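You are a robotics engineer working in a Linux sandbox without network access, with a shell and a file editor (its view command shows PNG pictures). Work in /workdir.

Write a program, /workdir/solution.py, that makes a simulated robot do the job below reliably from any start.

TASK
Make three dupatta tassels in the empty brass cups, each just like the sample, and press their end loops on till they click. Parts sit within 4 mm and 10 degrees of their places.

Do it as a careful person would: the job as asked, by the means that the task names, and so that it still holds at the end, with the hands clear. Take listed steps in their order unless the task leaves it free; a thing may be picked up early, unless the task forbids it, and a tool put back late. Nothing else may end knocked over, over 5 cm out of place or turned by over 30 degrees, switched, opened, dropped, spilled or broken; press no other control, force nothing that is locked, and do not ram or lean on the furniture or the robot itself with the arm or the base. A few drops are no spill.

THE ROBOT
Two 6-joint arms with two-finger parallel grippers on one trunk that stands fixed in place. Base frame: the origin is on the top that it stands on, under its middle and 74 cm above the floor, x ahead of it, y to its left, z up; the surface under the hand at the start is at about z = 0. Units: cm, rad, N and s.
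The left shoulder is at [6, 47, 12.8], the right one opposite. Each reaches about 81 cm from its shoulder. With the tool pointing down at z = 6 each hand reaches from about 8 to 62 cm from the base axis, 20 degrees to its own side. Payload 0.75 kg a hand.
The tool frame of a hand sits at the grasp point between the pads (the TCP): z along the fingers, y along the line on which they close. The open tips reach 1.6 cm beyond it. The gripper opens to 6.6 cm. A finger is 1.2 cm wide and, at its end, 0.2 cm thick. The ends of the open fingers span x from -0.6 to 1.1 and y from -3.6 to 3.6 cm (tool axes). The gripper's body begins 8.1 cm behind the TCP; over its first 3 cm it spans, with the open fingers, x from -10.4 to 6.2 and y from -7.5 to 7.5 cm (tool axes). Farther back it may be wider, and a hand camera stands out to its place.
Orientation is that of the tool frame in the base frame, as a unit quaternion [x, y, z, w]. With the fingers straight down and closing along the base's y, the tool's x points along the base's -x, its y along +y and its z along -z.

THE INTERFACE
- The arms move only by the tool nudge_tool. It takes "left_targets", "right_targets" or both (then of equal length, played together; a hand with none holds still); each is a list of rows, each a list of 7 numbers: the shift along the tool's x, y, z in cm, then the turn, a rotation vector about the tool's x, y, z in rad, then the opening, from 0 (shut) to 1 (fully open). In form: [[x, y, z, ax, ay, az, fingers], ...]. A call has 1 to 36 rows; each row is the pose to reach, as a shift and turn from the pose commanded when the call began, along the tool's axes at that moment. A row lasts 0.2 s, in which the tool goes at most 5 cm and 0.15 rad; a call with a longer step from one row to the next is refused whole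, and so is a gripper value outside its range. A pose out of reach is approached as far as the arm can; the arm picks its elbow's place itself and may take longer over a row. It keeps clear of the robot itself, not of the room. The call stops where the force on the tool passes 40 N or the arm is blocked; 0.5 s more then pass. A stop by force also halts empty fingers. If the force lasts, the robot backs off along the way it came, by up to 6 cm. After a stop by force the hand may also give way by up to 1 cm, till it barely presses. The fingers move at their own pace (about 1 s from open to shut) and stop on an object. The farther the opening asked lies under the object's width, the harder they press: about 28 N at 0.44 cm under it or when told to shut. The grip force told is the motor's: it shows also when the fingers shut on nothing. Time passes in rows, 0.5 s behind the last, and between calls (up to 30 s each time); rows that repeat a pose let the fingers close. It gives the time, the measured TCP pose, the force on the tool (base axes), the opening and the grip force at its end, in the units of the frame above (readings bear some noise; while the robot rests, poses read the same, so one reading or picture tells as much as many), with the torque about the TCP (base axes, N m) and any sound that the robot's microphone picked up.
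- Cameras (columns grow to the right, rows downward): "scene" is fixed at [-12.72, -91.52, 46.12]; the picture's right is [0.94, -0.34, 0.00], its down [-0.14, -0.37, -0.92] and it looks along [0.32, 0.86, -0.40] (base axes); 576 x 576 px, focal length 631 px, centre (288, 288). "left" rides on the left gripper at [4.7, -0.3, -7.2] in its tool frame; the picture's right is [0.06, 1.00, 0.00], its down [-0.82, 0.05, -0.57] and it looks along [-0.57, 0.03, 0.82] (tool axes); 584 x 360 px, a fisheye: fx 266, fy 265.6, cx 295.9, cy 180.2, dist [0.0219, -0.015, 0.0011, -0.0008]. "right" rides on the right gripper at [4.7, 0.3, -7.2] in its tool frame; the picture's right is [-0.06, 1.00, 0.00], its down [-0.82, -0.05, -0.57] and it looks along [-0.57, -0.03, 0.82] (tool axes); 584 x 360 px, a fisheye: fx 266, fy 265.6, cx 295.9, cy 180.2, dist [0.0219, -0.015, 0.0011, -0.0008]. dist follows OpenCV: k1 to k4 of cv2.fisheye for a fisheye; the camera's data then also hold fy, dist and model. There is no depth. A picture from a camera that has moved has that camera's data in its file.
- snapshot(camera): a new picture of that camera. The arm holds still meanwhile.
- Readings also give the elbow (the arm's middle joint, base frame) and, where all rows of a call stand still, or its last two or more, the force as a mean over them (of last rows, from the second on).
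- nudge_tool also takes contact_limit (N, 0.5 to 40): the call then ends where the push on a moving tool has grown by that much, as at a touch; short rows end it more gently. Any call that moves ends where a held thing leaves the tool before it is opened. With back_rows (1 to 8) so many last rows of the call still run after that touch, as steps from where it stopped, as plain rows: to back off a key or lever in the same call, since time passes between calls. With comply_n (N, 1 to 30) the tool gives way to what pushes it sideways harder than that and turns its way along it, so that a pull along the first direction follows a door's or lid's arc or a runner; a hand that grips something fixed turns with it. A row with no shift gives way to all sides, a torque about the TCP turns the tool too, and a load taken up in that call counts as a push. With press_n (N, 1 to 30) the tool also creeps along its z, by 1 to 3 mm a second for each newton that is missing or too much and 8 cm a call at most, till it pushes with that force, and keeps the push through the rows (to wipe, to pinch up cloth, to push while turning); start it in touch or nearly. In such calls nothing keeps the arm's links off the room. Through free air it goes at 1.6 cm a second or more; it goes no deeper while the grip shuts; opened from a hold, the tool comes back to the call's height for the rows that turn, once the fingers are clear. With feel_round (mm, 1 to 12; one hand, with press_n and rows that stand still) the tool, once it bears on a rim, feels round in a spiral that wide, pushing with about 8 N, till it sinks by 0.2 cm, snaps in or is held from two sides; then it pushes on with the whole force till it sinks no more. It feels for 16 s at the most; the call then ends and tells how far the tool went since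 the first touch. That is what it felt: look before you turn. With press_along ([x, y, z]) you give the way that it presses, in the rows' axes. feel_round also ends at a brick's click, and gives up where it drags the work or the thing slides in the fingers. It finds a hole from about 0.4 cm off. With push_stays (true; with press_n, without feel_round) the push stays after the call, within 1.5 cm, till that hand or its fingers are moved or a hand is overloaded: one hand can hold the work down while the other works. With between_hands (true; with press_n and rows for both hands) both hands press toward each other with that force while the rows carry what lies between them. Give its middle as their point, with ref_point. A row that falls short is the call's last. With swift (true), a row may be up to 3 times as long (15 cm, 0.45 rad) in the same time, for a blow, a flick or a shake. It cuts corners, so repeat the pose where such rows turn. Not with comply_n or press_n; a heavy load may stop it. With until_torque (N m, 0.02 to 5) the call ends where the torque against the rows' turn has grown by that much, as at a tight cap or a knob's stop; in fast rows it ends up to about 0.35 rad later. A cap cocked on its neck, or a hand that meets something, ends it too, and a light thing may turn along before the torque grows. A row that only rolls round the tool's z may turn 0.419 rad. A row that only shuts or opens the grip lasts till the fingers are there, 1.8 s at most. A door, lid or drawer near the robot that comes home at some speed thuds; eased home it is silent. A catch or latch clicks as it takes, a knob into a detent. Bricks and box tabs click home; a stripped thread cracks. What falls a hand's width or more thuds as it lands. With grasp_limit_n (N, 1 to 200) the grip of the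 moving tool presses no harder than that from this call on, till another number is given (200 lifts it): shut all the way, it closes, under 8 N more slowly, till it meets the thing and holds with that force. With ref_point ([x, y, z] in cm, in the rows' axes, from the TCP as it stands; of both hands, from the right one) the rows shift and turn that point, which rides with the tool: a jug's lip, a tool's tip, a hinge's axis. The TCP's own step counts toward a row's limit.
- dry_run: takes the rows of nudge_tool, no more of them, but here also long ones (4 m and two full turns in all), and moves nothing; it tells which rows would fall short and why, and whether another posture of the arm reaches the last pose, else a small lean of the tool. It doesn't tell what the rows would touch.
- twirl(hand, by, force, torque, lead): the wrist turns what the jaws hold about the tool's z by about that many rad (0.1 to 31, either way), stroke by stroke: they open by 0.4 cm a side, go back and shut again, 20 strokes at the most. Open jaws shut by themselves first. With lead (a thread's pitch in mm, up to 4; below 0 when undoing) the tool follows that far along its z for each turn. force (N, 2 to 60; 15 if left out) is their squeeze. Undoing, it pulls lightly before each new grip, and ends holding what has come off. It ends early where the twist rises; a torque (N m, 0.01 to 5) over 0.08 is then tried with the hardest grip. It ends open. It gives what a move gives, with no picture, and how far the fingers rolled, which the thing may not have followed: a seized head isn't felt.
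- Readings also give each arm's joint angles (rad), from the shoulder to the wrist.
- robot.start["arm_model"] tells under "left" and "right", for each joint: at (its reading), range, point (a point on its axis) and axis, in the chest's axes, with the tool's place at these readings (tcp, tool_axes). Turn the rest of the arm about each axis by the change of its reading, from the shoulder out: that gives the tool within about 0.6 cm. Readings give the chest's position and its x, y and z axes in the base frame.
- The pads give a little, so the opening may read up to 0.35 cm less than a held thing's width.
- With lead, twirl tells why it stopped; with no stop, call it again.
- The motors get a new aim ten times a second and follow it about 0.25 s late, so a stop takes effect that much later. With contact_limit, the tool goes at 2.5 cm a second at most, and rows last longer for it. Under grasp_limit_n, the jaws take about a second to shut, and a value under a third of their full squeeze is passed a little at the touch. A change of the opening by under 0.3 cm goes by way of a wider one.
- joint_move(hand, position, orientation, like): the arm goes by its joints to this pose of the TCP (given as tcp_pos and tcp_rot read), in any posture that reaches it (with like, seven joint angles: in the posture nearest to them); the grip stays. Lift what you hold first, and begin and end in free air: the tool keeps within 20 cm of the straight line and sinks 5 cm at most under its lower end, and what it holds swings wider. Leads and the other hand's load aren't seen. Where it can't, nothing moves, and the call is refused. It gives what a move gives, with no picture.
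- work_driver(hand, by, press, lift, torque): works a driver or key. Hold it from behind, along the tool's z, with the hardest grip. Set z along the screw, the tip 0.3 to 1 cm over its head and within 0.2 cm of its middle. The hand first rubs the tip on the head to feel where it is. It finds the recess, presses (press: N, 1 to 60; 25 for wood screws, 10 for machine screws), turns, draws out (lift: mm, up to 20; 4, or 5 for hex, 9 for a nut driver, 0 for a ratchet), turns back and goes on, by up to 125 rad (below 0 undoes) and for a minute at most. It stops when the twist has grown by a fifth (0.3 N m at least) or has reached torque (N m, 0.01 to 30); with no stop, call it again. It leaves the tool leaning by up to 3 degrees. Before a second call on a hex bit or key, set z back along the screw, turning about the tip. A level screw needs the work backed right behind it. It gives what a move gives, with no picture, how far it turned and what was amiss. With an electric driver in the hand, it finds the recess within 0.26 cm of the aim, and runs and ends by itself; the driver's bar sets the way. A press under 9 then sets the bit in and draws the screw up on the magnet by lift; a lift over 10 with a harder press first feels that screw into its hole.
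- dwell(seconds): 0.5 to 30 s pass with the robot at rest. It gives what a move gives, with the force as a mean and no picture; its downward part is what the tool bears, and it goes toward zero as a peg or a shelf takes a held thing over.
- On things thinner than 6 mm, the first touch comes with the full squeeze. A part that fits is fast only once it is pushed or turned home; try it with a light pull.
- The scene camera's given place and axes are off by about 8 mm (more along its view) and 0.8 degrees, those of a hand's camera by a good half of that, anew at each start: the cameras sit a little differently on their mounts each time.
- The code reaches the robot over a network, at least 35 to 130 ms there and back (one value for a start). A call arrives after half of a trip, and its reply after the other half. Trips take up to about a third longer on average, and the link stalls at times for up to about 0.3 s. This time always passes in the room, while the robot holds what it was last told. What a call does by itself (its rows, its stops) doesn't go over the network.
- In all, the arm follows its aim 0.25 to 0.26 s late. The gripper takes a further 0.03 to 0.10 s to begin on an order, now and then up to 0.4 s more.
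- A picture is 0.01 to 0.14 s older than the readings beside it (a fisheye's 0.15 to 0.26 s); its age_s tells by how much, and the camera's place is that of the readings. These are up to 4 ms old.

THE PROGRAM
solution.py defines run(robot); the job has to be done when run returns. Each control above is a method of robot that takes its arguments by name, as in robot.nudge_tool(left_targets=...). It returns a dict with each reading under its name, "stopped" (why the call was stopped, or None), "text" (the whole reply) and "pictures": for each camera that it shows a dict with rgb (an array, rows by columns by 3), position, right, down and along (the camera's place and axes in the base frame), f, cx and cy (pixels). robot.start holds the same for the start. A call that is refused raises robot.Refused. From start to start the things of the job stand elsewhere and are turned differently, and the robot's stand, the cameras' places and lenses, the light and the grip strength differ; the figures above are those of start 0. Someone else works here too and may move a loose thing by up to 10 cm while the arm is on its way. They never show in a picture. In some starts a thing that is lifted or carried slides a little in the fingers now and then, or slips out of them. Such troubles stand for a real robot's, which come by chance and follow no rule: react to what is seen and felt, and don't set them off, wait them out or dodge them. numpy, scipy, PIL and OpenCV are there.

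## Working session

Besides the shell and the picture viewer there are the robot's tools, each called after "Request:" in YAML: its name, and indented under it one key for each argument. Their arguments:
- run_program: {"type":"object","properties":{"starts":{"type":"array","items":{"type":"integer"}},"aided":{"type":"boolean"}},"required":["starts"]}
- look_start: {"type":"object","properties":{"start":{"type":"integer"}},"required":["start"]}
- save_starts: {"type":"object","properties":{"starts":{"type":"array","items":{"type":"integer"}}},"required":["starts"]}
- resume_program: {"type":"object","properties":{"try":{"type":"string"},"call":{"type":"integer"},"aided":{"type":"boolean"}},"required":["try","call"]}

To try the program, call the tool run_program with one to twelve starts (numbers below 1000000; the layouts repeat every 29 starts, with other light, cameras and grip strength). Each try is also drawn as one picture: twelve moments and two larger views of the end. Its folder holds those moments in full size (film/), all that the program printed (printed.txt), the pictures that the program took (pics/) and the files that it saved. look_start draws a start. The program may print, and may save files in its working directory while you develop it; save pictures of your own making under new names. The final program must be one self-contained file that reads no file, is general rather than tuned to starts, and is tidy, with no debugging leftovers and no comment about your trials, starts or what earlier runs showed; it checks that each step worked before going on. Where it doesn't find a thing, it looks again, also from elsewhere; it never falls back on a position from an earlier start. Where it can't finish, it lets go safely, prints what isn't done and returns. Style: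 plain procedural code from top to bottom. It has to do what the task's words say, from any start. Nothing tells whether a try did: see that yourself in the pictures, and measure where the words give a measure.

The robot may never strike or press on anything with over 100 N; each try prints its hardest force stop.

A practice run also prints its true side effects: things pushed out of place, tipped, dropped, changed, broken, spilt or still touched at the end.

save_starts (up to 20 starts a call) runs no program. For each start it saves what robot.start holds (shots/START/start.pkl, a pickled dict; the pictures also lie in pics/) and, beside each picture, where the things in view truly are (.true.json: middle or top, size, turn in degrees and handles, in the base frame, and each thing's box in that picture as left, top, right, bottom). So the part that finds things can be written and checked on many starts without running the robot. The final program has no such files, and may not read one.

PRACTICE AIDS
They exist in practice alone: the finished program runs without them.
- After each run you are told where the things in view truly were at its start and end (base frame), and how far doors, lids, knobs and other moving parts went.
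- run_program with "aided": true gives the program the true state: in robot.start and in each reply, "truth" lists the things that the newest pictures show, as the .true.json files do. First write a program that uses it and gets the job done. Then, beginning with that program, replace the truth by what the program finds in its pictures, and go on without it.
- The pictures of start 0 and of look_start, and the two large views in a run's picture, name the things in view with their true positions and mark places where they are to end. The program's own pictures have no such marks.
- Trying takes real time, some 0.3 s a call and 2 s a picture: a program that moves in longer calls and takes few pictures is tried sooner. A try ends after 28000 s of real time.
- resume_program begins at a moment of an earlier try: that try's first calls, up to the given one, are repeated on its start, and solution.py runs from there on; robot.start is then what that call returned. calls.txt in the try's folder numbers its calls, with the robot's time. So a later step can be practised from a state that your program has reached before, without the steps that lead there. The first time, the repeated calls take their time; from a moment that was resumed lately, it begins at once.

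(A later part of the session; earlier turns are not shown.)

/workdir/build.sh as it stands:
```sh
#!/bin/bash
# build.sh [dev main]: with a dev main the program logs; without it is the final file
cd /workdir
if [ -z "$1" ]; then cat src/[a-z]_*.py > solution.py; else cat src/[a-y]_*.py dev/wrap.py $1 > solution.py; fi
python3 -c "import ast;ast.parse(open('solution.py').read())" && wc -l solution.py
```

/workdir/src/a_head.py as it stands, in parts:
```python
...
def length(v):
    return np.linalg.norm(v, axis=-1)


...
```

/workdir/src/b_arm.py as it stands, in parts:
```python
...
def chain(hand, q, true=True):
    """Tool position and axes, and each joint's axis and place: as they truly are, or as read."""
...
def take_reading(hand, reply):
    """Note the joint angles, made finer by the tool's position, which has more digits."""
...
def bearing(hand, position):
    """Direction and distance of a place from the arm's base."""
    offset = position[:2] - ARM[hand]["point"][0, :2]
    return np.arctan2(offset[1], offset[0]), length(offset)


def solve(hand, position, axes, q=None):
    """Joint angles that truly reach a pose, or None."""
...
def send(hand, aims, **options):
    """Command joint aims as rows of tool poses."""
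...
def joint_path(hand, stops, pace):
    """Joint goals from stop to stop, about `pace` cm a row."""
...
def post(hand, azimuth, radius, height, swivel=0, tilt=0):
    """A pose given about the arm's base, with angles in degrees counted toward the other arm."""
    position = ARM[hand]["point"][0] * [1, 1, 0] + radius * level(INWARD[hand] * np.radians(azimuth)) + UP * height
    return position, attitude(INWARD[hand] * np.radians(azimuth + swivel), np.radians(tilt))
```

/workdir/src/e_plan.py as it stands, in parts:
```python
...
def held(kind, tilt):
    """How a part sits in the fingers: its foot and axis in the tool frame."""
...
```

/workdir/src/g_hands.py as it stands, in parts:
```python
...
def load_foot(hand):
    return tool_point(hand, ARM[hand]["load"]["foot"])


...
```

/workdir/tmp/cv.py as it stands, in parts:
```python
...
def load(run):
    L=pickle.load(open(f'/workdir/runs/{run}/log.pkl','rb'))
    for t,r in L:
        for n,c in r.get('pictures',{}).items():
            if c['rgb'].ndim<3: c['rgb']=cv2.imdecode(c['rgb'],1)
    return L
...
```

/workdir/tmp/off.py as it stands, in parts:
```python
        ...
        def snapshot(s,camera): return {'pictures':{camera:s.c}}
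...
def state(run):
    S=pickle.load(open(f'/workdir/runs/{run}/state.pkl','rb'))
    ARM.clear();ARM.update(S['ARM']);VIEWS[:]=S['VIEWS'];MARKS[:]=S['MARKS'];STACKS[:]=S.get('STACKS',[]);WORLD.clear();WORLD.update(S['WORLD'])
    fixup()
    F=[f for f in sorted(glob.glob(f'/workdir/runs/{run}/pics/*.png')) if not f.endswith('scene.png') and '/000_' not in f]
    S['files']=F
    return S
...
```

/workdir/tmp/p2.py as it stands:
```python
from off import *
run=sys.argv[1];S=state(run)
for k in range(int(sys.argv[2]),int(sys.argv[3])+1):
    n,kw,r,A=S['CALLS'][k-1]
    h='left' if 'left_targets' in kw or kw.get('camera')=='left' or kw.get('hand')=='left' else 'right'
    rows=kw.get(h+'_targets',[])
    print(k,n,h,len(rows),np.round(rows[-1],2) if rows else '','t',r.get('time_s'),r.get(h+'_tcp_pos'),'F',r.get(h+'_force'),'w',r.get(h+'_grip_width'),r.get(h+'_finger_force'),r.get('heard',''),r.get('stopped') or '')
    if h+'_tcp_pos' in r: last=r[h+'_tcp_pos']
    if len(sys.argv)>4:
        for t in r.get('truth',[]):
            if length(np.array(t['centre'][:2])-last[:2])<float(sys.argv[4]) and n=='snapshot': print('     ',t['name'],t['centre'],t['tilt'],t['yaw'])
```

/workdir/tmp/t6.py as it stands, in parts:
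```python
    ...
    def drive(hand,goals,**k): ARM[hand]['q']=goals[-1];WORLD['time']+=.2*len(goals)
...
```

View /workdir/tmp/a.png

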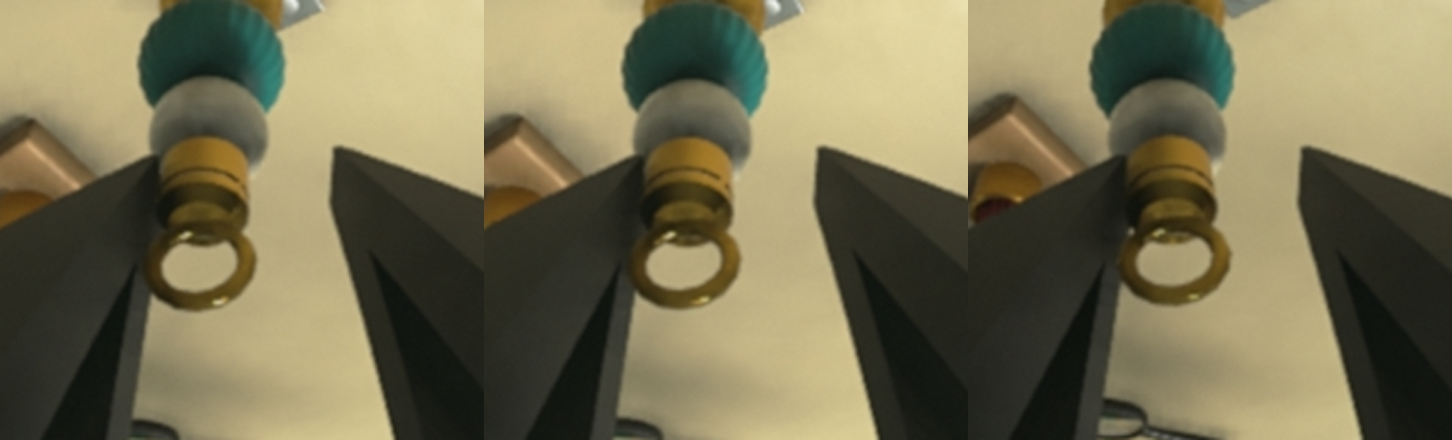

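```bash
cd /workdir; cat > tmp/p5.py <<'E'
from off import *
S=state('010_start2')
n,kw,r,A=S['CALLS'][174];r0=S['CALLS'][172][2]
p=np.array(r0['left_tcp_pos']);R=Rotation.from_quat(r0['left_tcp_rot']).as_matrix()
for row in kw['left_targets']: print(p+R@row[:3])
print(r['text'][:900])
E
python3 tmp/p5.py; echo; grep -B4 -A3 "MOVE loop \[ 30.31" runs/010_start0/out.txt | cut -c1-200; echo == 5; awk '/MISSED/{c++} c>=1' runs/010_start5/out.txt | head -0; grep -n "MOVE\|MISSED\|seated" runs/010_start5/out.txt | cut -c1-170
```

```text
[18.44 11.79  5.98]
[18.47 11.66  8.28]
[18.44 11.75 11.25]
[19.79 11.7  13.84]
[22.94 11.14 14.12]
[26.25 11.01 15.58]
[29.33 11.19 16.96]
[32.04 11.64 18.16]
[33.87 12.09 18.64]
[33.72 12.33 16.59]
[33.72 12.33 16.59]
[33.72 12.33 16.59]
time_s: 247.5
left_tcp_pos: [33.67, 12.05, 18.52]
left_tcp_rot: [0.466, 0.875, -0.032, 0.127]
left_force: [-2.8, 4.0, -3.5]
left_mean force: [-1.26, 0.81, 3.41]
left_moment: [-0.24, -0.08, -0.01]
left_grip_width: 0.0
left_finger_force: 26.0
left_joint angles: [0.923, 0.129, 0.0, 1.576, -0.052, 1.182, -0.042]
left_elbow: [11.97, 39.04, 41.77]
right_tcp_pos: [31.35, -40.41, 27.93]
right_tcp_rot: [-0.128, 0.992, -0.002, -0.003]
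right_force: [0.9, -0.5, -0.1]
right_mean force: [-0.09, 0.05, 0.32]
right_moment: [0.0, -0.03, -0.01]
right_grip_width: 6.63
right_finger_force: 0.0
right_joint angles: [0.257, -0.304, 0.0, 1.717, -0.003, 1.735, -0.002]
right_elbow: [3.0, -47.79, 43.17]
left joints allow a turn about the tool's z of: [2.967, -2.967]
chest position: [-0.01, -0.01, 12.8]
chest axes: [[1.0, 0.0, 0.0], [0.0, 1.0, 0.0], [0.0, 0.0, 1.0]]
stopped in row 12 (left hand): the held thing left 

  ring 4.022682658654872 {'name': 'end loop', 'centre': [27.5, -7.1, 15.2], 'size': [1.4, 1.3, 2.6], 'yaw': 91.0, 'tilt': 0, 'foot_top_z': [13.9, 16.5]}
travel right 18 5.8 2
   sight loop (0.68, 0.55, -0.008, array([ 0.04, -0.33, -0.83], dtype=float32))
  located [-0.17 -0.04 -0.01] | T-e [-0.31  0.12 -0.  ] tilt 0
MOVE loop [ 30.31 -33.22   0.4 ] to [27.76  6.97  1.8 ] right 18 rooms 4.6 4.9 headings [10.06 68.04] 579.8 call 468 pic 121
travel right 9 6.5 2
   sight loop (0.82, 1.0, -0.03, array([ 0.07, -0.41, -0.62], dtype=float32))
  located [-0.05 -0.01  0.  ] | T-e [-0.26  0.13 -0.  ] tilt 0
== 5
2:MOVE tassel [19.67 39.64  0.8 ] to [27.53  2.73  1.8 ] left 18 rooms 1.4 3.9 headings [-43.31 -64.07] 72.2 call 52 pic 23
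29:  seated [ 0.06 -0.04  0.04] | T-e [-0.23  0.61  0.11] tilt 3
32:MOVE tassel [16.99 34.45  0.8 ] to [27.61  9.7   1.8 ] left 18 rooms 1.7 3.9 headings [-48.78 -59.91] 125.7 call 80 pic 29
62:  seated [ 0.05 -0.03  0.06] | T-e [-0.2   0.49 -0.01] tilt 1
65:MOVE tassel [14.35 29.28  0.8 ] to [27.61 16.71  1.8 ] left 18 rooms 2.9 3.9 headings [-64.77 -54.5 ] 161.4 call 111 pic 35
97:  seated [ 0.11 -0.11  0.2 ] | T-e [-0.51  0.86  0.05] tilt 6
101:MOVE cap [ -2.43 -19.14  -0.01] to [27.53  2.73  1.8 ] right 18 rooms 7.1 4.4 headings [106.84  66.59] 202.0 call 145 pic 41
130:  seated [0.04 0.14 0.15] | T-e [-0.07  0.44 -0.05] tilt 0
134:MOVE cap [38.16 -2.08 -0.02] to [27.61  9.7   1.8 ] left 18 rooms 3.6 1.9 headings [-56.77 -59.91] 242.8 call 174 pic 48
164:  seated [-0.01  0.06  0.17] | T-e [-0.2   0.34  0.03] tilt 0
167:MOVE cap [38.79 11.92 -0.02] to [27.61 16.71  1.8 ] left 18 rooms 1.2 3.9 headings [-46.93 -54.5 ] 276.2 call 203 pic 55
198:  seated [-0.06  0.07 -0.01] | T-e [-0.25  0.42  0.11] tilt 0
201:MOVE bead [20.6   4.7   0.01] to [27.61 16.71  1.8 ] left 26 rooms 1.3 4.2 headings [-55.96 -54.5 ] 310.2 call 233 pic 62
225:  MISSED [0.19 0.03 0.09] | T-e [-0.19  0.3  -0.04] tilt 23
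237:  MISSED [ 0.15 -0.2   0.08] | T-e [-0.19  0.24 -0.03] tilt 23
249:  MISSED [-0.08  0.09  0.08] | T-e [-0.24  0.27 -0.03] tilt 23
263:  MISSED [ 0.17 -0.28  0.06] | T-e [-0.2   0.24 -0.01] tilt 23
276:  MISSED [-0.28  0.37 -0.21] | T-e [-0.16  0.22  0.06] tilt 26
289:  MISSED [ 0.31 -0.37 -0.01] | T-e [-0.24  0.36  0.06] tilt 26
309:  seated [-0.01 -0.03  0.1 ] | T-e [-0.2   0.32  0.55] tilt 5
313:MOVE bead [ 37.53 -34.67  -0.  ] to [27.61  9.7   1.8 ] right 26 rooms 1.5 1.6 headings [-38.64  69.13] 424.9 call 335 pic 75
340:  MISSED [0.11 0.01 0.09] | T-e [-0.04  0.37 -0.04] tilt 16
351:  MISSED [0.05 0.01 0.08] | T-e [-0.01  0.32 -0.03] tilt 16
371:  seated [0.13 0.05 3.12] | T-e [-0.14  0.36  0.13] tilt 10
374:MOVE bead [ 12.89 -24.99  -0.01] to [27.53  2.73  1.8 ] right 18 rooms 0.4 4.4 headings [-2.37 66.59] 487.6 call 390 pic 84
405:  seated [0.05 0.06 0.07] | T-e [-0.08  0.41 -0.02] tilt 1
408:MOVE pearl [  6.67 -28.46   0.01] to [27.53  2.73  1.8 ] right 18 rooms 1.5 4.7 headings [132.93  66.59] 524.9 call 420 pic 91
417:MOVE pearl [  6.71 -28.48  -0.  ] to [27.53  2.73  1.8 ] right 18 rooms 1.5 4.7 headings [132.8   66.59] 542.1 call 430 pic 95
426:MOVE pearl [  6.71 -28.46  -0.  ] to [27.53  2.73  1.8 ] right 18 rooms 1.5 4.7 headings [132.79  66.59] 559.9 call 440 pic 99
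435:MOVE pearl [  6.76 -28.48  -0.  ] to [27.53  2.73  1.8 ] right 18 rooms 1.5 4.7 headings [132.65  66.59] 578.0 call 450 pic 103
448:MOVE pearl [  6.75 -28.52  -0.  ] to [27.53  2.73  1.8 ] right 18 rooms 1.4 4.7 headings [42.69 66.59] 598.6 call 464 pic 108
478:  seated [-0.07  0.09  0.05] | T-e [ 0.04  0.38 -0.05] tilt 0
481:MOVE pearl [ 25.59 -43.36  -0.01] to [27.61  9.7   1.8 ] right 26 rooms 1.5 3.4 headings [40.52 69.13] 633.7 call 493 pic 115
512:  seated [ 0.13 -0.01  0.18] | T-e [-0.04  0.41  0.02] tilt 0
516:MOVE pearl [ 45.2  -13.35   0.02] to [27.61 16.71  1.8 ] left 42 rooms 3.3 4.5 headings [-56.99 -54.5 ] 677.5 call 524 pic 122
```

```bash
cd /workdir; sed -n '201,228p;290,342p;352,373p' runs/010_start5/out.txt | cut -c1-200 | sed 's/, dtype=float32//'
```

```text
MOVE bead [20.6   4.7   0.01] to [27.61 16.71  1.8 ] left 26 rooms 1.3 4.2 headings [-55.96 -54.5 ] 310.2 call 233 pic 62
travel left 16 3.0 3
   sight bead (1.0, 1.0, -0.007, array([-0.77,  0.15, -0.57]))
  located [ 0.07  0.01 -0.01] | T-e [-0.06  0.29  0.05] tilt 0
   sight bead (0.99, 1.0, 0.011, array([-0.69,  0.11, -0.78]))
  located [-0.   -0.01  0.  ] | T-e [-0.06  0.3   0.05] tilt 0
   sink [-0.1  -0.03  0.2 ] 0.01
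   sink [-0.08 -0.01  0.06] 0.06
   sight bead (0.96, 1.0, 0.016, array([-0.65,  0.09, -0.89]))
  located [0.02 0.01 0.  ] | T-e [-0.08  0.29  0.05] tilt 0
  gripped 2.43 33.2 off [ 0.02  0.02 -0.02] moved [ 0.08 -0.01 -0.07]
  grasp | T-e [-0.1   0.36  0.12] tilt 0
  load [-0.02  0.02 -0.01] by size [ 0.04  0.02 -0.11] lean [ 0. -0. -0.] match 1.0 width 2.43 | T-e [-0.12  0.34  0.11] tilt 0
travel left 18 1.7 3
  load [ 0.14 -0.    0.08] by size [ 0.09 -0.    0.17] lean [ 0. -0. -0.] match 1.0 width 2.44 | T-e [-0.27  0.34 -0.16] tilt 23
   sight cap (0.9, 0.78, 0.013, array([ 0.16, -0.71, -0.4 ]))
  tip [ 0.02  0.04 12.9 ] guess [-0.03  0.1  12.9 ] 0.57 | T-tip [-0.23  0.26] tilt 0
   sink [ 0.08 -0.05  0.54] 0.25
   sink [0.   0.11 0.18] 0.13
   sink [-0.   -0.02 -0.07] 0.04
  hover [-0.   -0.02 -0.07] | T-e [-0.21  0.26  0.02] tilt 23
   sink [-0.01  0.01  1.03] 0.15
   sink [ 0.06 -0.05  1.02] 0.36
   sink [0.19 0.03 0.99] 0.51
  MISSED [0.19 0.03 0.09] | T-e [-0.19  0.3  -0.04] tilt 23
  load [0.   0.01 0.  ] by size [-0.04  0.01  0.07] lean [ 0.  0. -0.] match 0.96 width 2.44 | T-e [-0.16  0.3   0.02] tilt 23
   sight cap (0.89, 0.68, 0.011, array([ 0.16, -0.68, -0.41]))
  tip [ 0.06  0.02 12.9 ] guess [-0.    0.12 12.9 ] 0.57 | T-tip [-0.26  0.28] tilt 0
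  load [-0.  0. -0.] by size [-0.01  0.    0.02] lean [ 0.  0. -0.] match 1.0 width 2.43 | T-e [-0.23  0.35 -0.02] tilt 26
   sight cap (0.85, 0.68, 0.007, array([ 0.16, -0.68, -0.41]))
  tip [ 0.    0.01 12.9 ] guess [ 0.01  0.01 12.9 ] 0.57 | T-tip [-0.21  0.29] tilt 0
   sink [-0.02  0.04  0.52] 0.0
   sink [-0.08 -0.11  0.14] 0
   centre [ 0.03  0.1  -0.02]
   centre [ 0.03  0.03 -0.03]
  hover [ 0.03  0.03 -0.03] | T-e [-0.21  0.34 -0.02] tilt 26
   sink [-0.03 -0.03  1.02] 0.1
   sink [ 0.14 -0.14  0.93] 0.24
   sink [ 0.01 -0.07  0.88] 0.39
   sink [-0.04  0.29  0.28] 0
   sink [ 0.1  -0.12  0.17] 0.15
   sink [ 0.05 -0.04  0.11] 0.23
   sink [ 0.04 -0.02  0.1 ] 0.28
   sink [ 0.01 -0.02  0.08] 0.3
   sight cap (0.85, 1.0, 0.005, array([ 0.17, -0.71, -0.39]))
  entered True [ 0.01 -0.02 -0.82] pin moved [ 0.   -0.06  0.  ] | T-e [-0.27  0.3  -0.03] tilt 25
   sink [-0.01 -0.03  0.05] 0.05
  seated [-0.01 -0.03  0.1 ] | T-e [-0.2   0.32  0.55] tilt 5
   sight bead (1.0, 1.0, 0.008, array([-0.77,  0.13, -0.54]))
  located [ 0.07 -0.04  0.  ] | T-e [-0.17  0.26  0.05] tilt 0
travel left 16 5.2 2
MOVE bead [ 37.53 -34.67  -0.  ] to [27.61  9.7   1.8 ] right 26 rooms 1.5 1.6 headings [-38.64  69.13] 424.9 call 335 pic 75
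travel right 26 4.4 2
   sight bead (1.0, 1.0, -0.008, array([-0.95,  0.16, -0.23]))
  located [ 0.1  -0.04  0.  ] | T-e [0.07 0.41 0.05] tilt 0
   sight bead (1.0, 1.0, 0.007, array([-0.94,  0.15, -0.31]))
  located [-0.01  0.01  0.  ] | T-e [0.09 0.4  0.05] tilt 0
   sink [0.08 0.01 0.05] 0.04
   sight bead (1.0, 1.0, 0.018, array([-0.79,  0.13, -0.53]))
  located [ 0.07 -0.04  0.  ] | T-e [0.02 0.45 0.05] tilt 0
  gripped 2.44 33.4 off [-0.04 -0.01  0.04] moved [-0.04 -0.02 -0.03]
  grasp | T-e [0.03 0.43 0.08] tilt 0
  load [-0.01  0.01 -0.01] by size [-0.01  0.01 -0.02] lean [-0.  0.  0.] match 1.0 width 2.44 | T-e [0.03 0.48 0.06] tilt 0
travel right 42 1.8 4
  load [ 0.11 -0.    0.05] by size [ 0.09 -0.    0.1 ] lean [-0. -0.  0.] match 0.85 width 2.43 | T-e [-0.07  0.31 -0.16] tilt 16
   sight cap (0.88, 0.42, 0.003, array([ 0.13, -0.62, -0.5 ]))
  tip [-0.08 -0.07 12.9 ] guess [-0.18 -0.03 12.9 ] 0.57 | T-tip [-0.03  0.37] tilt 0
   sink [-0.07 -0.    0.41] 0.13
   sink [-0.05 -0.09  0.09] 0.07
   centre [-0.   -0.11  0.13]
   centre [0.08 0.06 0.55]
   centre [-0.01 -0.02  0.56]
  hover [-0.01 -0.02  0.56] | T-e [-0.01  0.31 -0.01] tilt 16
   sink [-0.07 -0.03  1.47] 0
   sink [-0.07  0.02  1.11] 0
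   sink [-0.01  0.13  1.14] 0.28
   sink [0.02 0.09 0.99] 0.32
   sink [0.11 0.01 0.99] 0.51
  MISSED [0.11 0.01 0.09] | T-e [-0.04  0.37 -0.04] tilt 16
  load [-0.    0.01 -0.  ] by size [-0.03  0.    0.05] lean [-0. -0.  0.] match 0.85 width 2.43 | T-e [-0.    0.36 -0.06] tilt 16
   sight cap (0.94, 0.4, 0.003, array([ 0.14, -0.66, -0.47]))
  load [ 0.   -0.01  0.  ] by size [-0.03 -0.01  0.06] lean [-0. -0.  0.] match 0.87 width 2.43 | T-e [-0.09  0.34  0.  ] tilt 16
   sight cap (0.8, 0.38, 0.001, array([ 0.15, -0.67, -0.55]))
  tip [-0.03 -0.1  12.9 ] guess [-0.11 -0.03 12.9 ] 0.57 | T-tip [-0.08  0.4 ] tilt 0
   sink [-0.14  0.02  0.46] 0.1
   sink [-0.02  0.08  0.37] 0.29
   sink [ 0.06 -0.05 -0.11] 0.06
   centre [-0.07 -0.04 -0.27]
   centre [ 0.1  -0.11 -0.24]
   centre [ 0.05 -0.09 -0.19]
   centre [ 0.12  0.12 -0.08]
  hover [ 0.12  0.12 -0.08] | T-e [-0.03  0.37 -0.07] tilt 16
   sink [-0.03 -0.08  0.64] 0
   sink [-0.04 -0.08  0.68] 0.29
   sink [0.04 0.06 0.21] 0.01
   sink [0.06 0.01 0.06] 0.07
   sight cap (0.75, 1.0, 0.016, array([ 0.18, -0.76, -0.5 ]))
  entered True [ 0.06  0.01 -0.84] pin moved [-0.03 -0.08  0.  ] | T-e [-0.07  0.38 -0.01] tilt 16
   sink [ 0.17 -0.02  3.08] 0.21
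   sink [0.13 0.05 3.07] 0.46
  seated [0.13 0.05 3.12] | T-e [-0.14  0.36  0.13] tilt 10
   sight bead (1.0, 1.0, 0.012, array([-0.76,  0.15, -0.44]))
  located [-0.27 -0.02  0.  ] | T-e [-0.08  0.37  0.05] tilt 0
```

```bash
cd /workdir; for s in 0 2 5 7 15 22; do echo "== $s"; awk '/^MOVE|^RELAY/{printf "\n%s %s:", $1,$2} /  grasp|  load |  seated/{printf " %s", $NF}' runs/010_start$s/out.txt | tr '\n' ';'; echo; done
```

```text
== 0
;MOVE tassel: 1 1 1 3;MOVE tassel: 1 1 3 6;MOVE tassel: 1 1 3 6;MOVE cap: 0 0 0 0;MOVE cap: 0 0 0 0;MOVE cap: 1 1 1 1;MOVE bead: 0 0 0 0;MOVE bead: 1 1 1 1;MOVE bead: 1 1 1 1;MOVE pearl: 1 1 1 1;MOVE pearl:;MOVE pearl: 0 0 0 0;MOVE pearl:;MOVE pearl: 0 0 0 1;MOVE loop: 0 0 0;MOVE loop: 1 1 1;MOVE loop: 1 1 1
== 2
;MOVE tassel: 1 1 1 1 5;MOVE tassel: 1 1 4 4;MOVE tassel: 1 1 1 4;MOVE cap:;MOVE cap: 0 0;MOVE cap: 0 1 0 0;MOVE cap:;MOVE cap: 0 0 0 1;MOVE cap:;MOVE cap:
== 5
;MOVE tassel: 2 1 1 3;MOVE tassel: 0 0 0 1;MOVE tassel: 1 1 4 6;MOVE cap: 0 0 0 0;MOVE cap: 0 1 0 0;MOVE cap: 0 0 0 0;MOVE bead: 0 0 23 23 23 23 23 26 26 5;MOVE bead: 0 0 16 16 16 10;MOVE bead: 1 1 1 1;MOVE pearl:;MOVE pearl:;MOVE pearl:;MOVE pearl:;MOVE pearl: 0 0 0 0;MOVE pearl: 0 1 0 0;MOVE pearl:
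== 7
;MOVE tassel: 1 1 3 6;MOVE tassel: 1 1 1 2;MOVE tassel: 0 0 0 0;MOVE cap: 0 0 0 0;MOVE cap: 0 0 0 0;MOVE cap: 2 2 2 2;MOVE bead: 0 0 0 1;MOVE bead: 1 1 1 1;MOVE bead: 0 0 0 0;MOVE pearl: 0 1 0 0;MOVE pearl:;MOVE pearl:;MOVE pearl:;MOVE pearl:;MOVE pearl:
== 15
;MOVE tassel: 1 1 1 1 1 1 2;MOVE tassel: 0 0 0 2;MOVE tassel: 0 0 0 3 1;MOVE cap: 0 2 7;MOVE cap: 2 2 1 1;MOVE cap: 0 0 1 2 2;MOVE cap: 0 0 0 0;MOVE bead: 0 0 0 0;MOVE bead: 0 0 0 0;MOVE bead: 1 1 1 1;MOVE pearl:;MOVE pearl:;MOVE pearl:;MOVE pearl:
== 22
;MOVE tassel: 0 0 0 0 0 1 1;MOVE tassel: 0 0 0 2 3;MOVE tassel: 0 0 0 4;MOVE cap: 0 0 0 0;MOVE cap: 0 0 0 0;MOVE cap: 0 0 0 0;MOVE bead: 0 0 1 1;MOVE bead: 0 0 0 0;MOVE bead: 1 2 1 2;MOVE pearl: 0 0 1 0;MOVE pearl: 0 0 0 0;MOVE pearl: 0 0 0 0 0;MOVE loop: 0 0 0;MOVE loop:;MOVE loop: 0 0 0;MOVE loop: 1 1 1
```

```bash
cd /workdir; f=runs/010_start15/out.txt; n=$(grep -n "STOPPED" $f | cut -d: -f1); sed -n "$((n-26)),$((n+12))p" $f | cut -c1-200 | sed 's/, dtype=float32//'; python3 tmp/p2.py 010_start15 199 203; echo; sed -n 2,62p $f | grep -v "sight\|located" | cut -c1-160
```

```text
   sink [ 0.05 -0.02  0.7 ] 0.33
   sink [ 0.04 -0.03  0.32] 0.19
   sink [ 0.02 -0.04  0.08] 0.21
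   sink [ 0.03 -0.03  0.05] 0.22
   sink [ 0.03 -0.03  0.4 ] 0.1
   sink [ 0.04 -0.03  0.15] 0.14
   sink [ 0.03 -0.02  0.07] 0.18
  seated [ 0.03 -0.02  0.07] | T-e [-1.01  0.85 -0.02] tilt 1
   sight tassel (0.94, 0.45, 0.006, array([ 0.89,  0.28, -1.24]))
  located [-0.03 -0.07 -0.  ] | T-e [-1.03  0.86 -0.05] tilt 0
MOVE cap [53.54  2.95 -0.02] to [38.33  9.21  1.8 ] left 18 rooms 6.8 1.3 headings [-42.81 -49.45] 244.9 call 187 pic 45
travel left 18 1.7 3
   sight cap (0.95, 1.0, 0.024, array([ 0.17, -0.75, -0.5 ]))
  located [ 0.18 -0.14  0.02] | T-e [-0.92  1.29 -0.  ] tilt 0
   sight cap (0.94, 1.0, 0.036, array([ 0.18, -0.75, -0.47]))
  located [ 0.09 -0.1   0.  ] | T-e [-1.01  1.39 -0.  ] tilt 0
   sink [-0.19 -0.01  0.05] 0.05
   centre [-0.19  0.    0.03]
   centre [ 0.32 -0.11  0.11]
   centre [ 0.1  -0.05  0.04]
   sight cap (0.91, 1.0, 0.04, array([ 0.18, -0.77, -0.49]))
  located [ 0.01 -0.03 -0.  ] | T-e [-1.03  1.41  0.  ] tilt 0
  gripped 2.39 32.5 off [0.06 0.05 0.03] moved [-0.08 -0.05  0.01]
  grasp | T-e [-1.17  1.43 -0.01] tilt 0
  load [ 0.06 -0.    0.03] by size [ 0.08 -0.   -0.01] lean [-0. -0.  0.] match 0.84 width 2.39 | T-e [-1.4   1.66 -0.13] tilt 2
travel left 15 1.7 3
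STOPPED 201 stopped in row 11 (left hand): the force on the tool passed its limit at 40 N (the readings are from after the stop); the commanded pose is now the measured one
TROUBLE the left hand was stopped: stopped in row 11 (left hand): the force on the tool passed its limit at 40 N (the readings are from after the stop); the commanded pose is now the measured one 265.
travel left 16 1.2 2
  load [ 0.05 -0.    0.02] by size [ 0.09 -0.   -0.06] lean [-0. -0.  0.] match 0.89 width 2.37 | T-e [ 0.79 -0.23  5.22] tilt 7
   sink [-0.13  0.02  2.22] 0
   sink [-0.04 -0.06  2.15] 0.23
   sink [ 0.   -0.02  1.75] 0.08
   sink [ 0.23 -0.09  1.77] 0.38
   sink [0.03 0.11 1.51] 0.35
   sink [-0.16  0.06  0.94] 0.01
   sink [-0.03  0.03  0.68] 0.05
   sink [-0.03  0.05  0.29] 0
   sink [0.18 0.07 0.21] 0.21
199 nudge_tool left 5 [-0.69  0.16 -3.05 -0.    0.01 -0.01  0.  ] t 262.0 [53.43, 4.47, 3.09] F [19.0, -16.4, -2.8] w 2.39 33.2  
200 snapshot left 0  t None None F None w None None  
201 nudge_tool left 11 [ 10.63  -5.2  -18.23   0.03  -0.03   0.12   0.  ] t 265.2 [40.3, 10.34, 18.12] F [-9.8, 10.1, -4.1] w 2.38 33.0  stopped in row 11 (left hand): the force on the tool passed its limit at 40 N (the readings are from after the stop); the commanded pose is now the measured one
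202 joint_move left 0  t 266.1 [40.2, 10.51, 17.48] F [-9.9, 12.1, -4.4] w 2.37 33.1  
203 nudge_tool left 11 [-10.38   5.54  15.24  -0.01  -0.02  -0.09   0.  ] t 269.3 [53.5, 4.42, 3.37] F [8.6, -8.4, -0.5] w 2.37 32.7  

MOVE tassel [23.15 32.02  0.8 ] to [38.19  2.2   1.8 ] left 18 rooms 2.9 3.9 headings [-41.14 -54.3 ] 74.6 call 52 pic 23
travel left 11 3.0 2
   sink [-0.05  0.    0.16] 0
   sink [-0.02  0.11  0.05] 0.05
  gripped 1.74 33.0 off [-0.06 -0.13  0.01] moved [ 0.07  0.03 -0.06]
  grasp | T-e [-1.31  0.61  0.11] tilt 1
  load [-0.04 -0.01  0.02] by size [-0.04 -0.01  0.02] lean [-0.55  1.11  0.2 ] match 0.95 width 1.74 | T-e [-1.25  0.7   0.12] tilt 1
travel left 33 1.0 3
  load [ 0.01  0.   -0.01] by size [ 0.01  0.   -0.01] lean [-0.74  0.97  0.26] match 0.96 width 1.74 | T-e [-0.76  1.01  0.05] tilt 1
  rim (array([-0.04,  0.05, -0.  ]), 0.25741875)
   sink [ 0.03 -0.04  0.43] 0.06
   sink [-0.13 -0.04  0.  ] 0
   centre [ 0.04  0.08 -0.22]
   centre [-0.02  0.04 -0.23]
  hover [-0.02  0.04 -0.23] | T-e [-0.75  1.03  0.08] tilt 1
   sink [0.14 0.05 0.78] 0.21
   sink [ 0.11 -0.08  0.65] 0.34
   sink [ 0.09 -0.11  0.62] 0.54
  MISSED [ 0.09 -0.11  2.02] | T-e [-0.73  1.03  0.03] tilt 1
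  load [-0.01  0.    0.01] by size [-0.01  0.    0.01] lean [-0.84  0.86  0.29] match 0.96 width 1.74 | T-e [-0.74  1.07  0.11] tilt 1
  rim (array([-0.07,  0.  , -0.  ]), 0.25342488)
   sink [0.04 0.   0.5 ] 0
   sink [ 0.09 -0.01  0.27] 0.07
   sink [-0.01  0.09 -0.22] 0
   centre [-0.03  0.1  -0.25]
   centre [-0.1  -0.16 -0.23]
   centre [-0.09 -0.15 -0.31]
   centre [-0.07 -0.1  -0.32]
  hover [-0.07 -0.1  -0.32] | T-e [-0.76  0.99  0.07] tilt 1
   sink [ 0.12 -0.02  0.62] 0.14
   sink [ 0.13 -0.04  0.6 ] 0.39
   sink [ 0.16 -0.06  0.6 ] 0.61
  MISSED [ 0.16 -0.06  2.  ] | T-e [-0.84  1.03  0.05] tilt 1
  load [-0.05  0.01  0.01] by size [-0.05  0.01  0.01] lean [ 0.54  0.56 -0.17] match 0.96 width 1.74 | T-e [-0.79  1.04  0.1 ] tilt 1
  rim None
   sink [0.05 0.05 0.32] 0.02
   sink [ 0.04 -0.04  0.35] 0.35
   sink [ 0.02 -0.02  0.15] 0.38
   sink [-0.11  0.08 -0.02] 0.28
   centre [-0.05 -0.05 -0.09]
   centre [-0.16  0.17 -0.11]
   centre [ 0.13 -0.11 -0.01]
   centre [-0.08 -0.08  0.  ]
  hover [-0.08 -0.08  0.  ] | T-e [-0.87  1.05  0.14] tilt 2
   sink [ 0.16 -0.02  1.08] 0.27
   sink [0.15 0.04 0.89] 0.33
   sink [0.15 0.03 0.87] 0.54
  MISSED [0.15 0.03 2.27] | T-e [-0.88  1.08  0.08] tilt 2
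  load [ 0.01 -0.   -0.  ] by size [ 0.01 -0.   -0.  ] lean [ 0.52  0.52 -0.16] match 0.95 width 1.74 | T-e [-0.78  1.05  0.12] tilt 1
  rim (array([-0.06,  0.04, -0.  ]), 0.27306697)
   sink [-0.09  0.14 -0.18] 0
   centre [ 0.01 -0.05 -0.22]
  hover [ 0.01 -0.05 -0.22] | T-e [-0.86  1.08  0.07] tilt 2
   sink [ 0.05 -0.08  0.77] 0.19
   sink [ 0.04 -0.04  0.49] 0.17
```

```bash
cd /workdir; cat > tmp/p5.py <<'E'
from off import *
S=state('010_start15')
n,kw,r,A=S['CALLS'][200];r0=S['CALLS'][198][2]
p=np.array(r0['left_tcp_pos']);R=Rotation.from_quat(r0['left_tcp_rot']).as_matrix()
for row in kw['left_targets']: print(p+R@row[:3])
for k in (198,199,200,201,202):
    print(k+1,[(t['name'],t['centre'],t['tilt']) for t in S['CALLS'][k][2].get('truth',[]) if t['name'] in('silk tassel','bell cap')])
print(r['text'][:420]); print(r['text'][-700:])
import glob
for run in sorted(glob.glob('/workdir/runs/010_*')):
    S=pickle.load(open(run+'/state.pkl','rb'));F=[]
    for k,(n,kw,r,A) in enumerate(S['CALLS']):
        for h in HANDS:
            if h+'_targets' in kw: F.append((round(length(np.array(r[h+'_force']))),k+1,round(bearing(h,np.array(r[h+'_tcp_pos']))[1]),round(r[h+'_tcp_pos'][2]),r[h+'_joint angles'][3]))
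    print(run[-8:],sorted(F)[::-1][:6])
E
python3 tmp/p5.py
```

```text
[53.19  4.69  6.11]
[52.48  5.34  7.87]
[51.41  6.32 10.06]
[50.11  7.78 12.43]
[47.79  8.46 14.49]
[45.03  8.63 16.  ]
[42.49  9.05 17.17]
[40.41  9.56 17.97]
[39.04  9.97 18.41]
[39.04  9.97 18.41]
[39.04  9.97 18.41]
199 [('silk tassel', [37.5, 3.0, 8.2], 0), ('bell cap', [22.5, -38.2, 0.8], 0), ('silk tassel', [37.5, 10.0, 8.2], 0), ('bell cap', [52.2, 4.5, 2.3], 2), ('silk tassel', [37.4, 17.0, 8.2], 0), ('bell cap', [37.0, 24.3, 0.8], 0)]
200 [('silk tassel', [37.5, 3.0, 8.2], 0), ('bell cap', [22.5, -38.2, 0.8], 0), ('silk tassel', [37.5, 10.0, 8.2], 0), ('bell cap', [52.1, 4.5, 2.2], 2), ('silk tassel', [37.4, 17.0, 8.2], 0), ('bell cap', [37.0, 24.3, 0.8], 0)]
201 [('silk tassel', [37.5, 3.0, 8.2], 0), ('bell cap', [22.5, -38.2, 0.8], 0), ('silk tassel', [37.3, 10.1, 8.3], 3), ('bell cap', [38.2, 11.0, 15.1], 4), ('silk tassel', [37.4, 17.0, 8.2], 0), ('bell cap', [37.0, 24.3, 0.8], 0)]
202 [('silk tassel', [37.5, 3.0, 8.2], 0), ('bell cap', [22.5, -38.2, 0.8], 0), ('silk tassel', [37.6, 10.0, 8.2], 0), ('bell cap', [39.2, 10.0, 16.8], 2), ('silk tassel', [37.4, 17.0, 8.2], 0), ('bell cap', [37.0, 24.3, 0.8], 0)]
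203 [('silk tassel', [37.5, 3.0, 8.2], 0), ('bell cap', [22.5, -38.2, 0.8], 0), ('silk tassel', [37.6, 10.0, 8.2], 0), ('bell cap', [54.2, 2.6, 8.1], 6), ('silk tassel', [37.4, 17.0, 8.2], 0), ('bell cap', [37.0, 24.3, 0.8], 0)]
time_s: 265.2
left_tcp_pos: [40.3, 10.34, 18.12]
left_tcp_rot: [0.408, 0.904, -0.026, 0.121]
left_force: [-9.8, 10.1, -4.1]
left_mean force: [31.31, -25.06, -2.06]
left_moment: [0.15, 0.16, -0.01]
left_grip_width: 2.38
left_finger_force: 33.0
left_joint angles: [0.84, 0.335, 0.0, 1.292, -0.052, 1.274, -0.002]
left_elbow: [16.46, 35.72, 38.96]
right_tcp_pos: [31.27, -40.41, 27.89]
right_tcp_rot: [-0.128, 0.992, 0.0, -
 38.96]
right_tcp_pos: [31.27, -40.41, 27.89]
right_tcp_rot: [-0.128, 0.992, 0.0, -0.003]
right_force: [0.7, 0.7, 0.3]
right_mean force: [-0.53, 0.44, 0.23]
right_moment: [-0.02, 0.03, 0.03]
right_grip_width: 6.6
right_finger_force: 0.1
right_joint angles: [0.257, -0.309, 0.0, 1.723, 0.0, 1.733, -0.002]
right_elbow: [2.69, -48.05, 42.97]
left joints allow a turn about the tool's z of: [2.967, -2.967]
chest position: [0.02, -0.0, 12.8]
chest axes: [[1.0, 0.0, 0.0], [0.0, 1.0, 0.0], [0.0, 0.0, 1.0]]
stops so far: 1, the hardest at 40 N
stopped in row 11 (left hand): the force on the tool passed its limit at 40 N (the readings are from after the stop); the commanded pose is now the measured one
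0_start0 [(28, 496, 56, 24, 0.66), (27, 352, 56, 23, 0.745), (27, 336, 57, 17, 0.887), (27, 335, 57, 18, 0.876), (27, 333, 58, 19, 0.679), (26, 483, 57, 17, 0.89)]
_start15 [(29, 389, 59, 17, 0.799), (27, 388, 59, 18, 0.784), (26, 231, 60, 19, 0.644), (25, 391, 59, 17, 0.812), (25, 386, 60, 20, 0.618), (25, 199, 64, 3, 0.391)]
0_start2 [(25, 233, 59, 17, 0.881), (25, 232, 59, 18, 0.871), (24, 235, 59, 17, 0.904), (24, 234, 59, 17, 0.897), (24, 17, 48, 28, 0.579), (23, 236, 59, 17, 0.913)]
_start22 [(30, 536, 63, 17, 0.696), (30, 534, 62, 18, 0.661), (29, 510, 64, 11, 0.754), (27, 541, 63, 17, 0.716), (26, 547, 60, 25, 0.483), (26, 544, 63, 16, 0.749)]
0_start5 [(28, 527, 71, 3, 0.747), (25, 346, 62, 19, 0.735), (25, 17, 48, 28, 0.567), (23, 509, 61, 17, 0.925), (23, 508, 61, 17, 0.915), (23, 507, 61, 17, 0.901)]
0_start7 [(29, 74, 65, 10, 0.942), (29, 17, 48, 28, 0.586), (28, 433, 48, 28, 0.59), (26, 105, 59, 10, 1.117), (25, 42, 48, 27, 0.663), (23, 19, 52, 26, 1.052)]
```

```bash
cd /workdir; cat > tmp/p4.py <<'E'
from off import *
S=state('010_start15')
rows=S['CALLS'][200][1]['left_targets']
open('/workdir/solution.py','w').write('''
import numpy as np
from scipy.spatial.transform import Rotation as R
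ROWS=%r
def show(r,tag):
    print(tag,r.get('time_s'),r.get('left_tcp_pos'),r.get('left_force'),r.get('left_mean force'),r.get('left_grip_width'),r.get('stopped'),list(r['pictures']))
    print('    ',[(t['name'],t['centre'],t['tilt']) for t in r.get('truth',[]) if 5<t['centre'][1]<14 and t['centre'][2]>2])
def run(robot):
    show(robot.nudge_tool(left_targets=ROWS[:9]),'move')
    show(robot.snapshot(camera='left'),'pic')
    show(robot.nudge_tool(left_targets=[[0]*7]*2),'still')
    show(robot.snapshot(camera='left'),'pic')
'''%rows)
E
python3 tmp/p4.py
```

```text
(no output)
```

Request:
resume_program:
  try: "010_start15"
  call: 200
  aided: true

```text
start 15: the program ran to its end; ended at 265 s after 4 calls; force stops 0; side effects: dt bell1 is still touched; picture: runs/012_start15/film.png
truly, at the start (base frame, cm): silk tassel middle [22.0, 32.5, 7.2], turned -65.0 degrees; bell cap middle [22.5, -38.2, 0.8], turned -25.0 degrees; large bead middle [27.2, -3.3, 1.2], turned -109.0 degrees; pearl bead middle [40.4, -21.7, 1.2], turned -133.0 degrees; silk tassel middle [24.5, 27.3, 7.2], turned -65.0 degrees; bell cap middle [52.8, 4.1, 0.8], turned 105.0 degrees; large bead middle [30.9, 3.3, 1.2], turned 148.0 degrees; pearl bead middle [12.2, -11.7, 0.8], turned -82.0 degrees; silk tassel middle [27.0, 22.0, 7.2], turned -65.0 degrees; bell cap middle [37.0, 24.3, 0.8], turned 165.0 degrees; large bead middle [29.7, -35.6, 1.2], turned 23.0 degrees; pearl bead middle [28.8, -19.4, 1.2], turned 53.0 degrees; end loop middle [42.6, -27.4, 1.7], turned -15.0 degrees; end loop middle [41.7, -35.4, 1.3], turned -78.0 degrees; end loop middle [25.1, 11.7, 1.3], turned 52.0 degrees; spare bead middle [33.1, -11.6, 1.6], turned -90.0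 degrees
truly, at the end (base frame, cm): silk tassel middle [37.5, 3.0, 8.2], turned -75.0 degrees; bell cap middle [22.5, -38.2, 0.8], turned -25.0 degrees; large bead middle [27.2, -3.3, 1.2], turned -109.0 degrees; pearl bead middle [40.4, -21.7, 1.2], turned -133.0 degrees; silk tassel middle [37.5, 10.0, 8.2], turned -65.0 degrees; bell cap middle [38.0, 9.7, 17.9], turned 89.0 degrees; large bead middle [30.9, 3.3, 1.2], turned 148.0 degrees; pearl bead middle [12.2, -11.7, 0.8], turned -82.0 degrees; silk tassel middle [37.4, 17.0, 8.2], turned -58.0 degrees; bell cap middle [37.0, 24.3, 0.8], turned 165.0 degrees; large bead middle [29.7, -35.6, 1.2], turned 23.0 degrees; pearl bead middle [28.8, -19.4, 1.2], turned 53.0 degrees; end loop middle [42.6, -27.4, 1.7], turned -15.0 degrees; end loop middle [41.7, -35.4, 1.3], turned -78.0 degrees; end loop middle [25.1, 11.7, 1.3], turned 52.0 degrees; spare bead middle [37.9, -11.6, 1.2], turned -90.0 degrees
move 263.2 [40.04, 10.25, 18.66] [18.2, -15.5, 0.0] None 2.4 None []
     [('silk tassel', [36.8, 10.4, 8.4], 8), ('bell cap', [37.5, 11.4, 14.6], 5)]
pic None None None None None None ['left']
     [('silk tassel', [36.8, 10.4, 8.4], 8), ('bell cap', [37.5, 11.4, 14.6], 5)]
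still 264.4 [39.07, 10.24, 18.45] [1.3, -0.1, -6.8] [1.4, -0.12, -6.93] 2.36 None []
     [('silk tassel', [37.5, 10.0, 8.2], 0), ('bell cap', [38.0, 9.7, 17.8], 2)]
pic None None None None None None ['left']
     [('silk tassel', [37.5, 10.0, 8.2], 0), ('bell cap', [38.0, 9.7, 17.9], 2)]
```

```bash
cd /workdir; ls runs/012_start15/pics | tail -6; tail -6 runs/012_start15/calls.txt; python3 - <<'E'
import cv2,glob,numpy as np
F=sorted(f for f in glob.glob('/workdir/runs/012_start15/pics/*_left.png'))[-2:]
ims=[cv2.imread(f) for f in F]
cv2.imwrite('/workdir/tmp/a.png',np.hstack(ims))
E
for f in $(ls runs/012_start15/pics/*_left.json | tail -2); do cat $f | tr -d '\n ' | cut -c1-400; echo; done
```

```text
228_left.json
228_left.png
230_left.json
230_left.png
232_left.json
232_left.png
199 260.6 s nudge_tool
200 260.8 s snapshot
201 263.2 s nudge_tool
202 263.4 s snapshot
203 264.4 s nudge_tool
204 264.6 s snapshot
{"position":[35.21,14.84,24.0],"right":[0.7164,0.6968,0.0361],"down":[0.4386,-0.49,0.7534],"along":[0.5426,-0.5239,-0.6566],"f":266.0,"cx":295.9,"cy":180.2,"fy":265.6,"dist":[0.0219,-0.015,0.0011,-0.0008],"model":"fisheye","age_s":0.21}

{"position":[34.6,14.68,24.34],"right":[0.7264,0.6866,0.0319],"down":[0.4361,-0.4962,0.7507],"along":[0.5312,-0.5314,-0.6598],"f":266.0,"cx":295.9,"cy":180.2,"fy":265.6,"dist":[0.0219,-0.015,0.0011,-0.0008],"model":"fisheye","age_s":0.227}
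```

View /workdir/tmp/a.png

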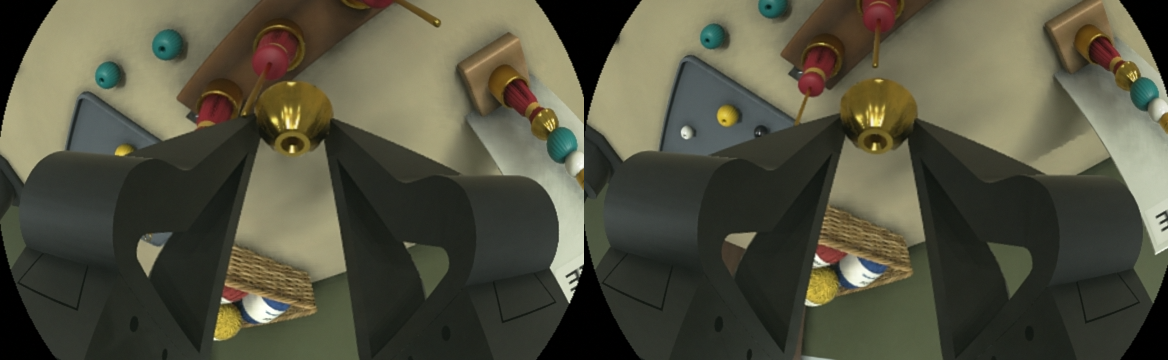

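```bash
cd /workdir; cat > tmp/p4.py <<'E'
from off import *
S=state('010_start15')
rows=S['CALLS'][200][1]['left_targets']
open('/workdir/solution.py','w').write('''
import numpy as np
from scipy.spatial.transform import Rotation as R
ROWS=%r
def show(r,tag):
    print(tag,r.get('time_s'),r.get('left_tcp_pos'),r.get('left_force'),r.get('left_joint angles'),r.get('stopped'),[(t['centre'],t['tilt']) for t in r.get('truth',[]) if 0<t['centre'][1]<14 and t['centre'][2]>2 and t['name']=='bell cap'], {k:(p['age_s'],p['position']) for k,p in r['pictures'].items()})
def rel(rows,base):
    p,q=np.array(base[:3]),R.from_rotvec(base[3:6])
    return [[*q.inv().apply(np.array(r[:3])-p),*(q.inv()*R.from_rotvec(r[3:6])).as_rotvec(),r[6]] for r in rows]
def run(robot):
    show(robot.nudge_tool(left_targets=ROWS[:7]),'move')
    for k in range(5): show(robot.snapshot(camera='left'),'pic')
    show(robot.nudge_tool(left_targets=[[0]*7]*1),'still')
    show(robot.nudge_tool(left_targets=[[0]*7]*1),'still')
    show(robot.nudge_tool(left_targets=rel(ROWS[5::-1]+[[0]*7],ROWS[6])),'back')
    show(robot.nudge_tool(left_targets=[[0]*7]*1),'still')
    show(robot.nudge_tool(left_targets=ROWS[:4]),'move4')
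    show(robot.nudge_tool(left_targets=[[0]*7]*1),'still')
    show(robot.nudge_tool(left_targets=[[0]*7]*1),'still')
'''%rows)
E
python3 tmp/p4.py
```

```text
(no output)
```

Request:
resume_program:
  try: "010_start15"
  call: 200
  aided: true

```text
start 15: the program ran to its end; ended at 271 s after 13 calls; force stops 0; side effects: dt bell1 is still touched; picture: runs/013_start15/film.png
truly, at the start (base frame, cm): silk tassel middle [22.0, 32.5, 7.2], turned -65.0 degrees; bell cap middle [22.5, -38.2, 0.8], turned -25.0 degrees; large bead middle [27.2, -3.3, 1.2], turned -109.0 degrees; pearl bead middle [40.4, -21.7, 1.2], turned -133.0 degrees; silk tassel middle [24.5, 27.3, 7.2], turned -65.0 degrees; bell cap middle [52.8, 4.1, 0.8], turned 105.0 degrees; large bead middle [30.9, 3.3, 1.2], turned 148.0 degrees; pearl bead middle [12.2, -11.7, 0.8], turned -82.0 degrees; silk tassel middle [27.0, 22.0, 7.2], turned -65.0 degrees; bell cap middle [37.0, 24.3, 0.8], turned 165.0 degrees; large bead middle [29.7, -35.6, 1.2], turned 23.0 degrees; pearl bead middle [28.8, -19.4, 1.2], turned 53.0 degrees; end loop middle [42.6, -27.4, 1.7], turned -15.0 degrees; end loop middle [41.7, -35.4, 1.3], turned -78.0 degrees; end loop middle [25.1, 11.7, 1.3], turned 52.0 degrees; spare bead middle [33.1, -11.6, 1.6], turned -90.0 degrees
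truly, at the end (base frame, cm): silk tassel middle [37.5, 3.0, 8.2], turned -75.0 degrees; bell cap middle [22.5, -38.2, 0.8], turned -25.0 degrees; large bead middle [27.2, -3.3, 1.2], turned -109.0 degrees; pearl bead middle [40.4, -21.7, 1.2], turned -133.0 degrees; silk tassel middle [37.5, 10.0, 8.2], turned -66.0 degrees; bell cap middle [49.0, 7.5, 11.4], turned 98.0 degrees; large bead middle [30.9, 3.3, 1.2], turned 148.0 degrees; pearl bead middle [12.2, -11.7, 0.8], turned -82.0 degrees; silk tassel middle [37.4, 17.0, 8.2], turned -58.0 degrees; bell cap middle [37.0, 24.3, 0.8], turned 165.0 degrees; large bead middle [29.7, -35.6, 1.2], turned 23.0 degrees; pearl bead middle [28.8, -19.4, 1.2], turned 53.0 degrees; end loop middle [42.6, -27.4, 1.7], turned -15.0 degrees; end loop middle [41.7, -35.4, 1.3], turned -78.0 degrees; end loop middle [25.1, 11.7, 1.3], turned 52.0 degrees; spare bead middle [37.9, -11.6, 1.2], turned -90.0 degrees
move 262.9 [42.77, 9.18, 17.43] [11.2, -12.0, 1.6] [0.813, 0.435, 0.0, 1.157, -0.04, 1.311, -0.021] None [([39.8, 10.8, 12.5], 8)] {}
pic None None None None None [([39.7, 10.8, 12.6], 7)] {'left': (0.233, array([37.95, 13.65, 23.06]))}
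pic None None None None None [([40.0, 10.5, 13.1], 7)] {'left': (0.21, array([37.88, 13.7 , 22.87]))}
pic None None None None None [([40.2, 10.3, 13.6], 6)] {'left': (0.217, array([37.88, 13.7 , 22.88]))}
pic None None None None None [([40.5, 10.0, 14.1], 5)] {'left': (0.211, array([37.87, 13.7 , 22.87]))}
pic None None None None None [([40.7, 9.8, 14.6], 4)] {'left': (0.208, array([37.88, 13.7 , 22.88]))}
still 264.5 [42.55, 9.36, 17.26] [-0.5, 0.1, -6.4] [0.815, 0.431, 0.0, 1.169, -0.04, 1.314, -0.021] None [([41.6, 8.8, 16.6], 1)] {}
still 265.3 [42.55, 9.34, 17.31] [1.1, 0.5, -6.1] [0.815, 0.431, 0.0, 1.168, -0.04, 1.314, -0.021] None [([41.6, 8.8, 16.7], 1)] {}
back 267.3 [53.55, 4.36, 5.67] [1.4, -1.9, 4.4] [0.744, 1.061, 0.0, 0.419, -0.042, 1.415, -0.014] None [([53.6, 3.1, 8.1], 5)] {}
still 268.2 [53.7, 4.21, 5.79] [4.8, -4.9, 4.1] [0.744, 1.068, 0.0, 0.401, -0.042, 1.415, -0.014] None [([52.8, 3.9, 5.6], 2)] {}
move4 269.6 [50.2, 7.61, 12.55] [17.5, -16.5, 2.5] [0.742, 0.737, 0.0, 0.805, -0.04, 1.367, -0.023] None [([47.8, 8.6, 8.6], 6)] {}
still 270.4 [49.76, 8.04, 11.71] [-1.0, -0.1, -6.8] [0.742, 0.735, 0.0, 0.831, -0.04, 1.372, -0.023] None [([48.6, 7.8, 10.6], 3)] {}
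still 271.3 [49.89, 7.94, 11.99] [-0.9, 0.2, -7.5] [0.742, 0.735, 0.0, 0.822, -0.04, 1.372, -0.023] None [([49.0, 7.5, 11.3], 2)] {}
```

```bash
cd /workdir; cat > dev/e4.py <<'E'
def main(robot):
    WORLD['robot']=robot
    S=pickle.load(open('/workdir/runs/010_start15/state.pkl','rb'))
    ARM.update(S['ARM']);h='left';a=ARM[h]
    take_reading(h,S['CALLS'][198][2]);a['aim']=S['CALLS'][199][3][h][0];a['order']=chain(h,a['aim'],False)[:2];a['grip']=0.0;a['wander']*=0
    L=a['load']=held('cap',np.radians(18))
    def show(tag,r):
        T=[t for t in r['truth'] if t['name']=='bell cap' and t['centre'][2]>1.5]
        print(tag,r['time_s'],a['q'],'F',r['left_force'],'T-e',np.array(T[0]['centre'])-load_foot(h)-UP*.8 if T else None,T and T[0]['tilt'])
    def go(r,z,pace,az=41):
        q=solve(h,*post(h,az,r,z,0,18))
        show(f'go {r} {z} {pace}',drive(h,joint_path(h,[a['q'],q],pace),settle=0))
        for k in range(2): show('   still',send(h,[a['aim']]))
    go(62,8,1.0);go(58,12,3.5);go(50,22,3.5);go(58,12,3.5);go(62,8,3.5);go(50,22,3.5);go(35,22,3.5);go(50,22,3.5);go(35,22,3.5);go(35,22,3.5,20);go(35,5,3.5,20);go(35,22,3.5,20)
E
./build.sh dev/e4.py
```

```text
1665 solution.py
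```

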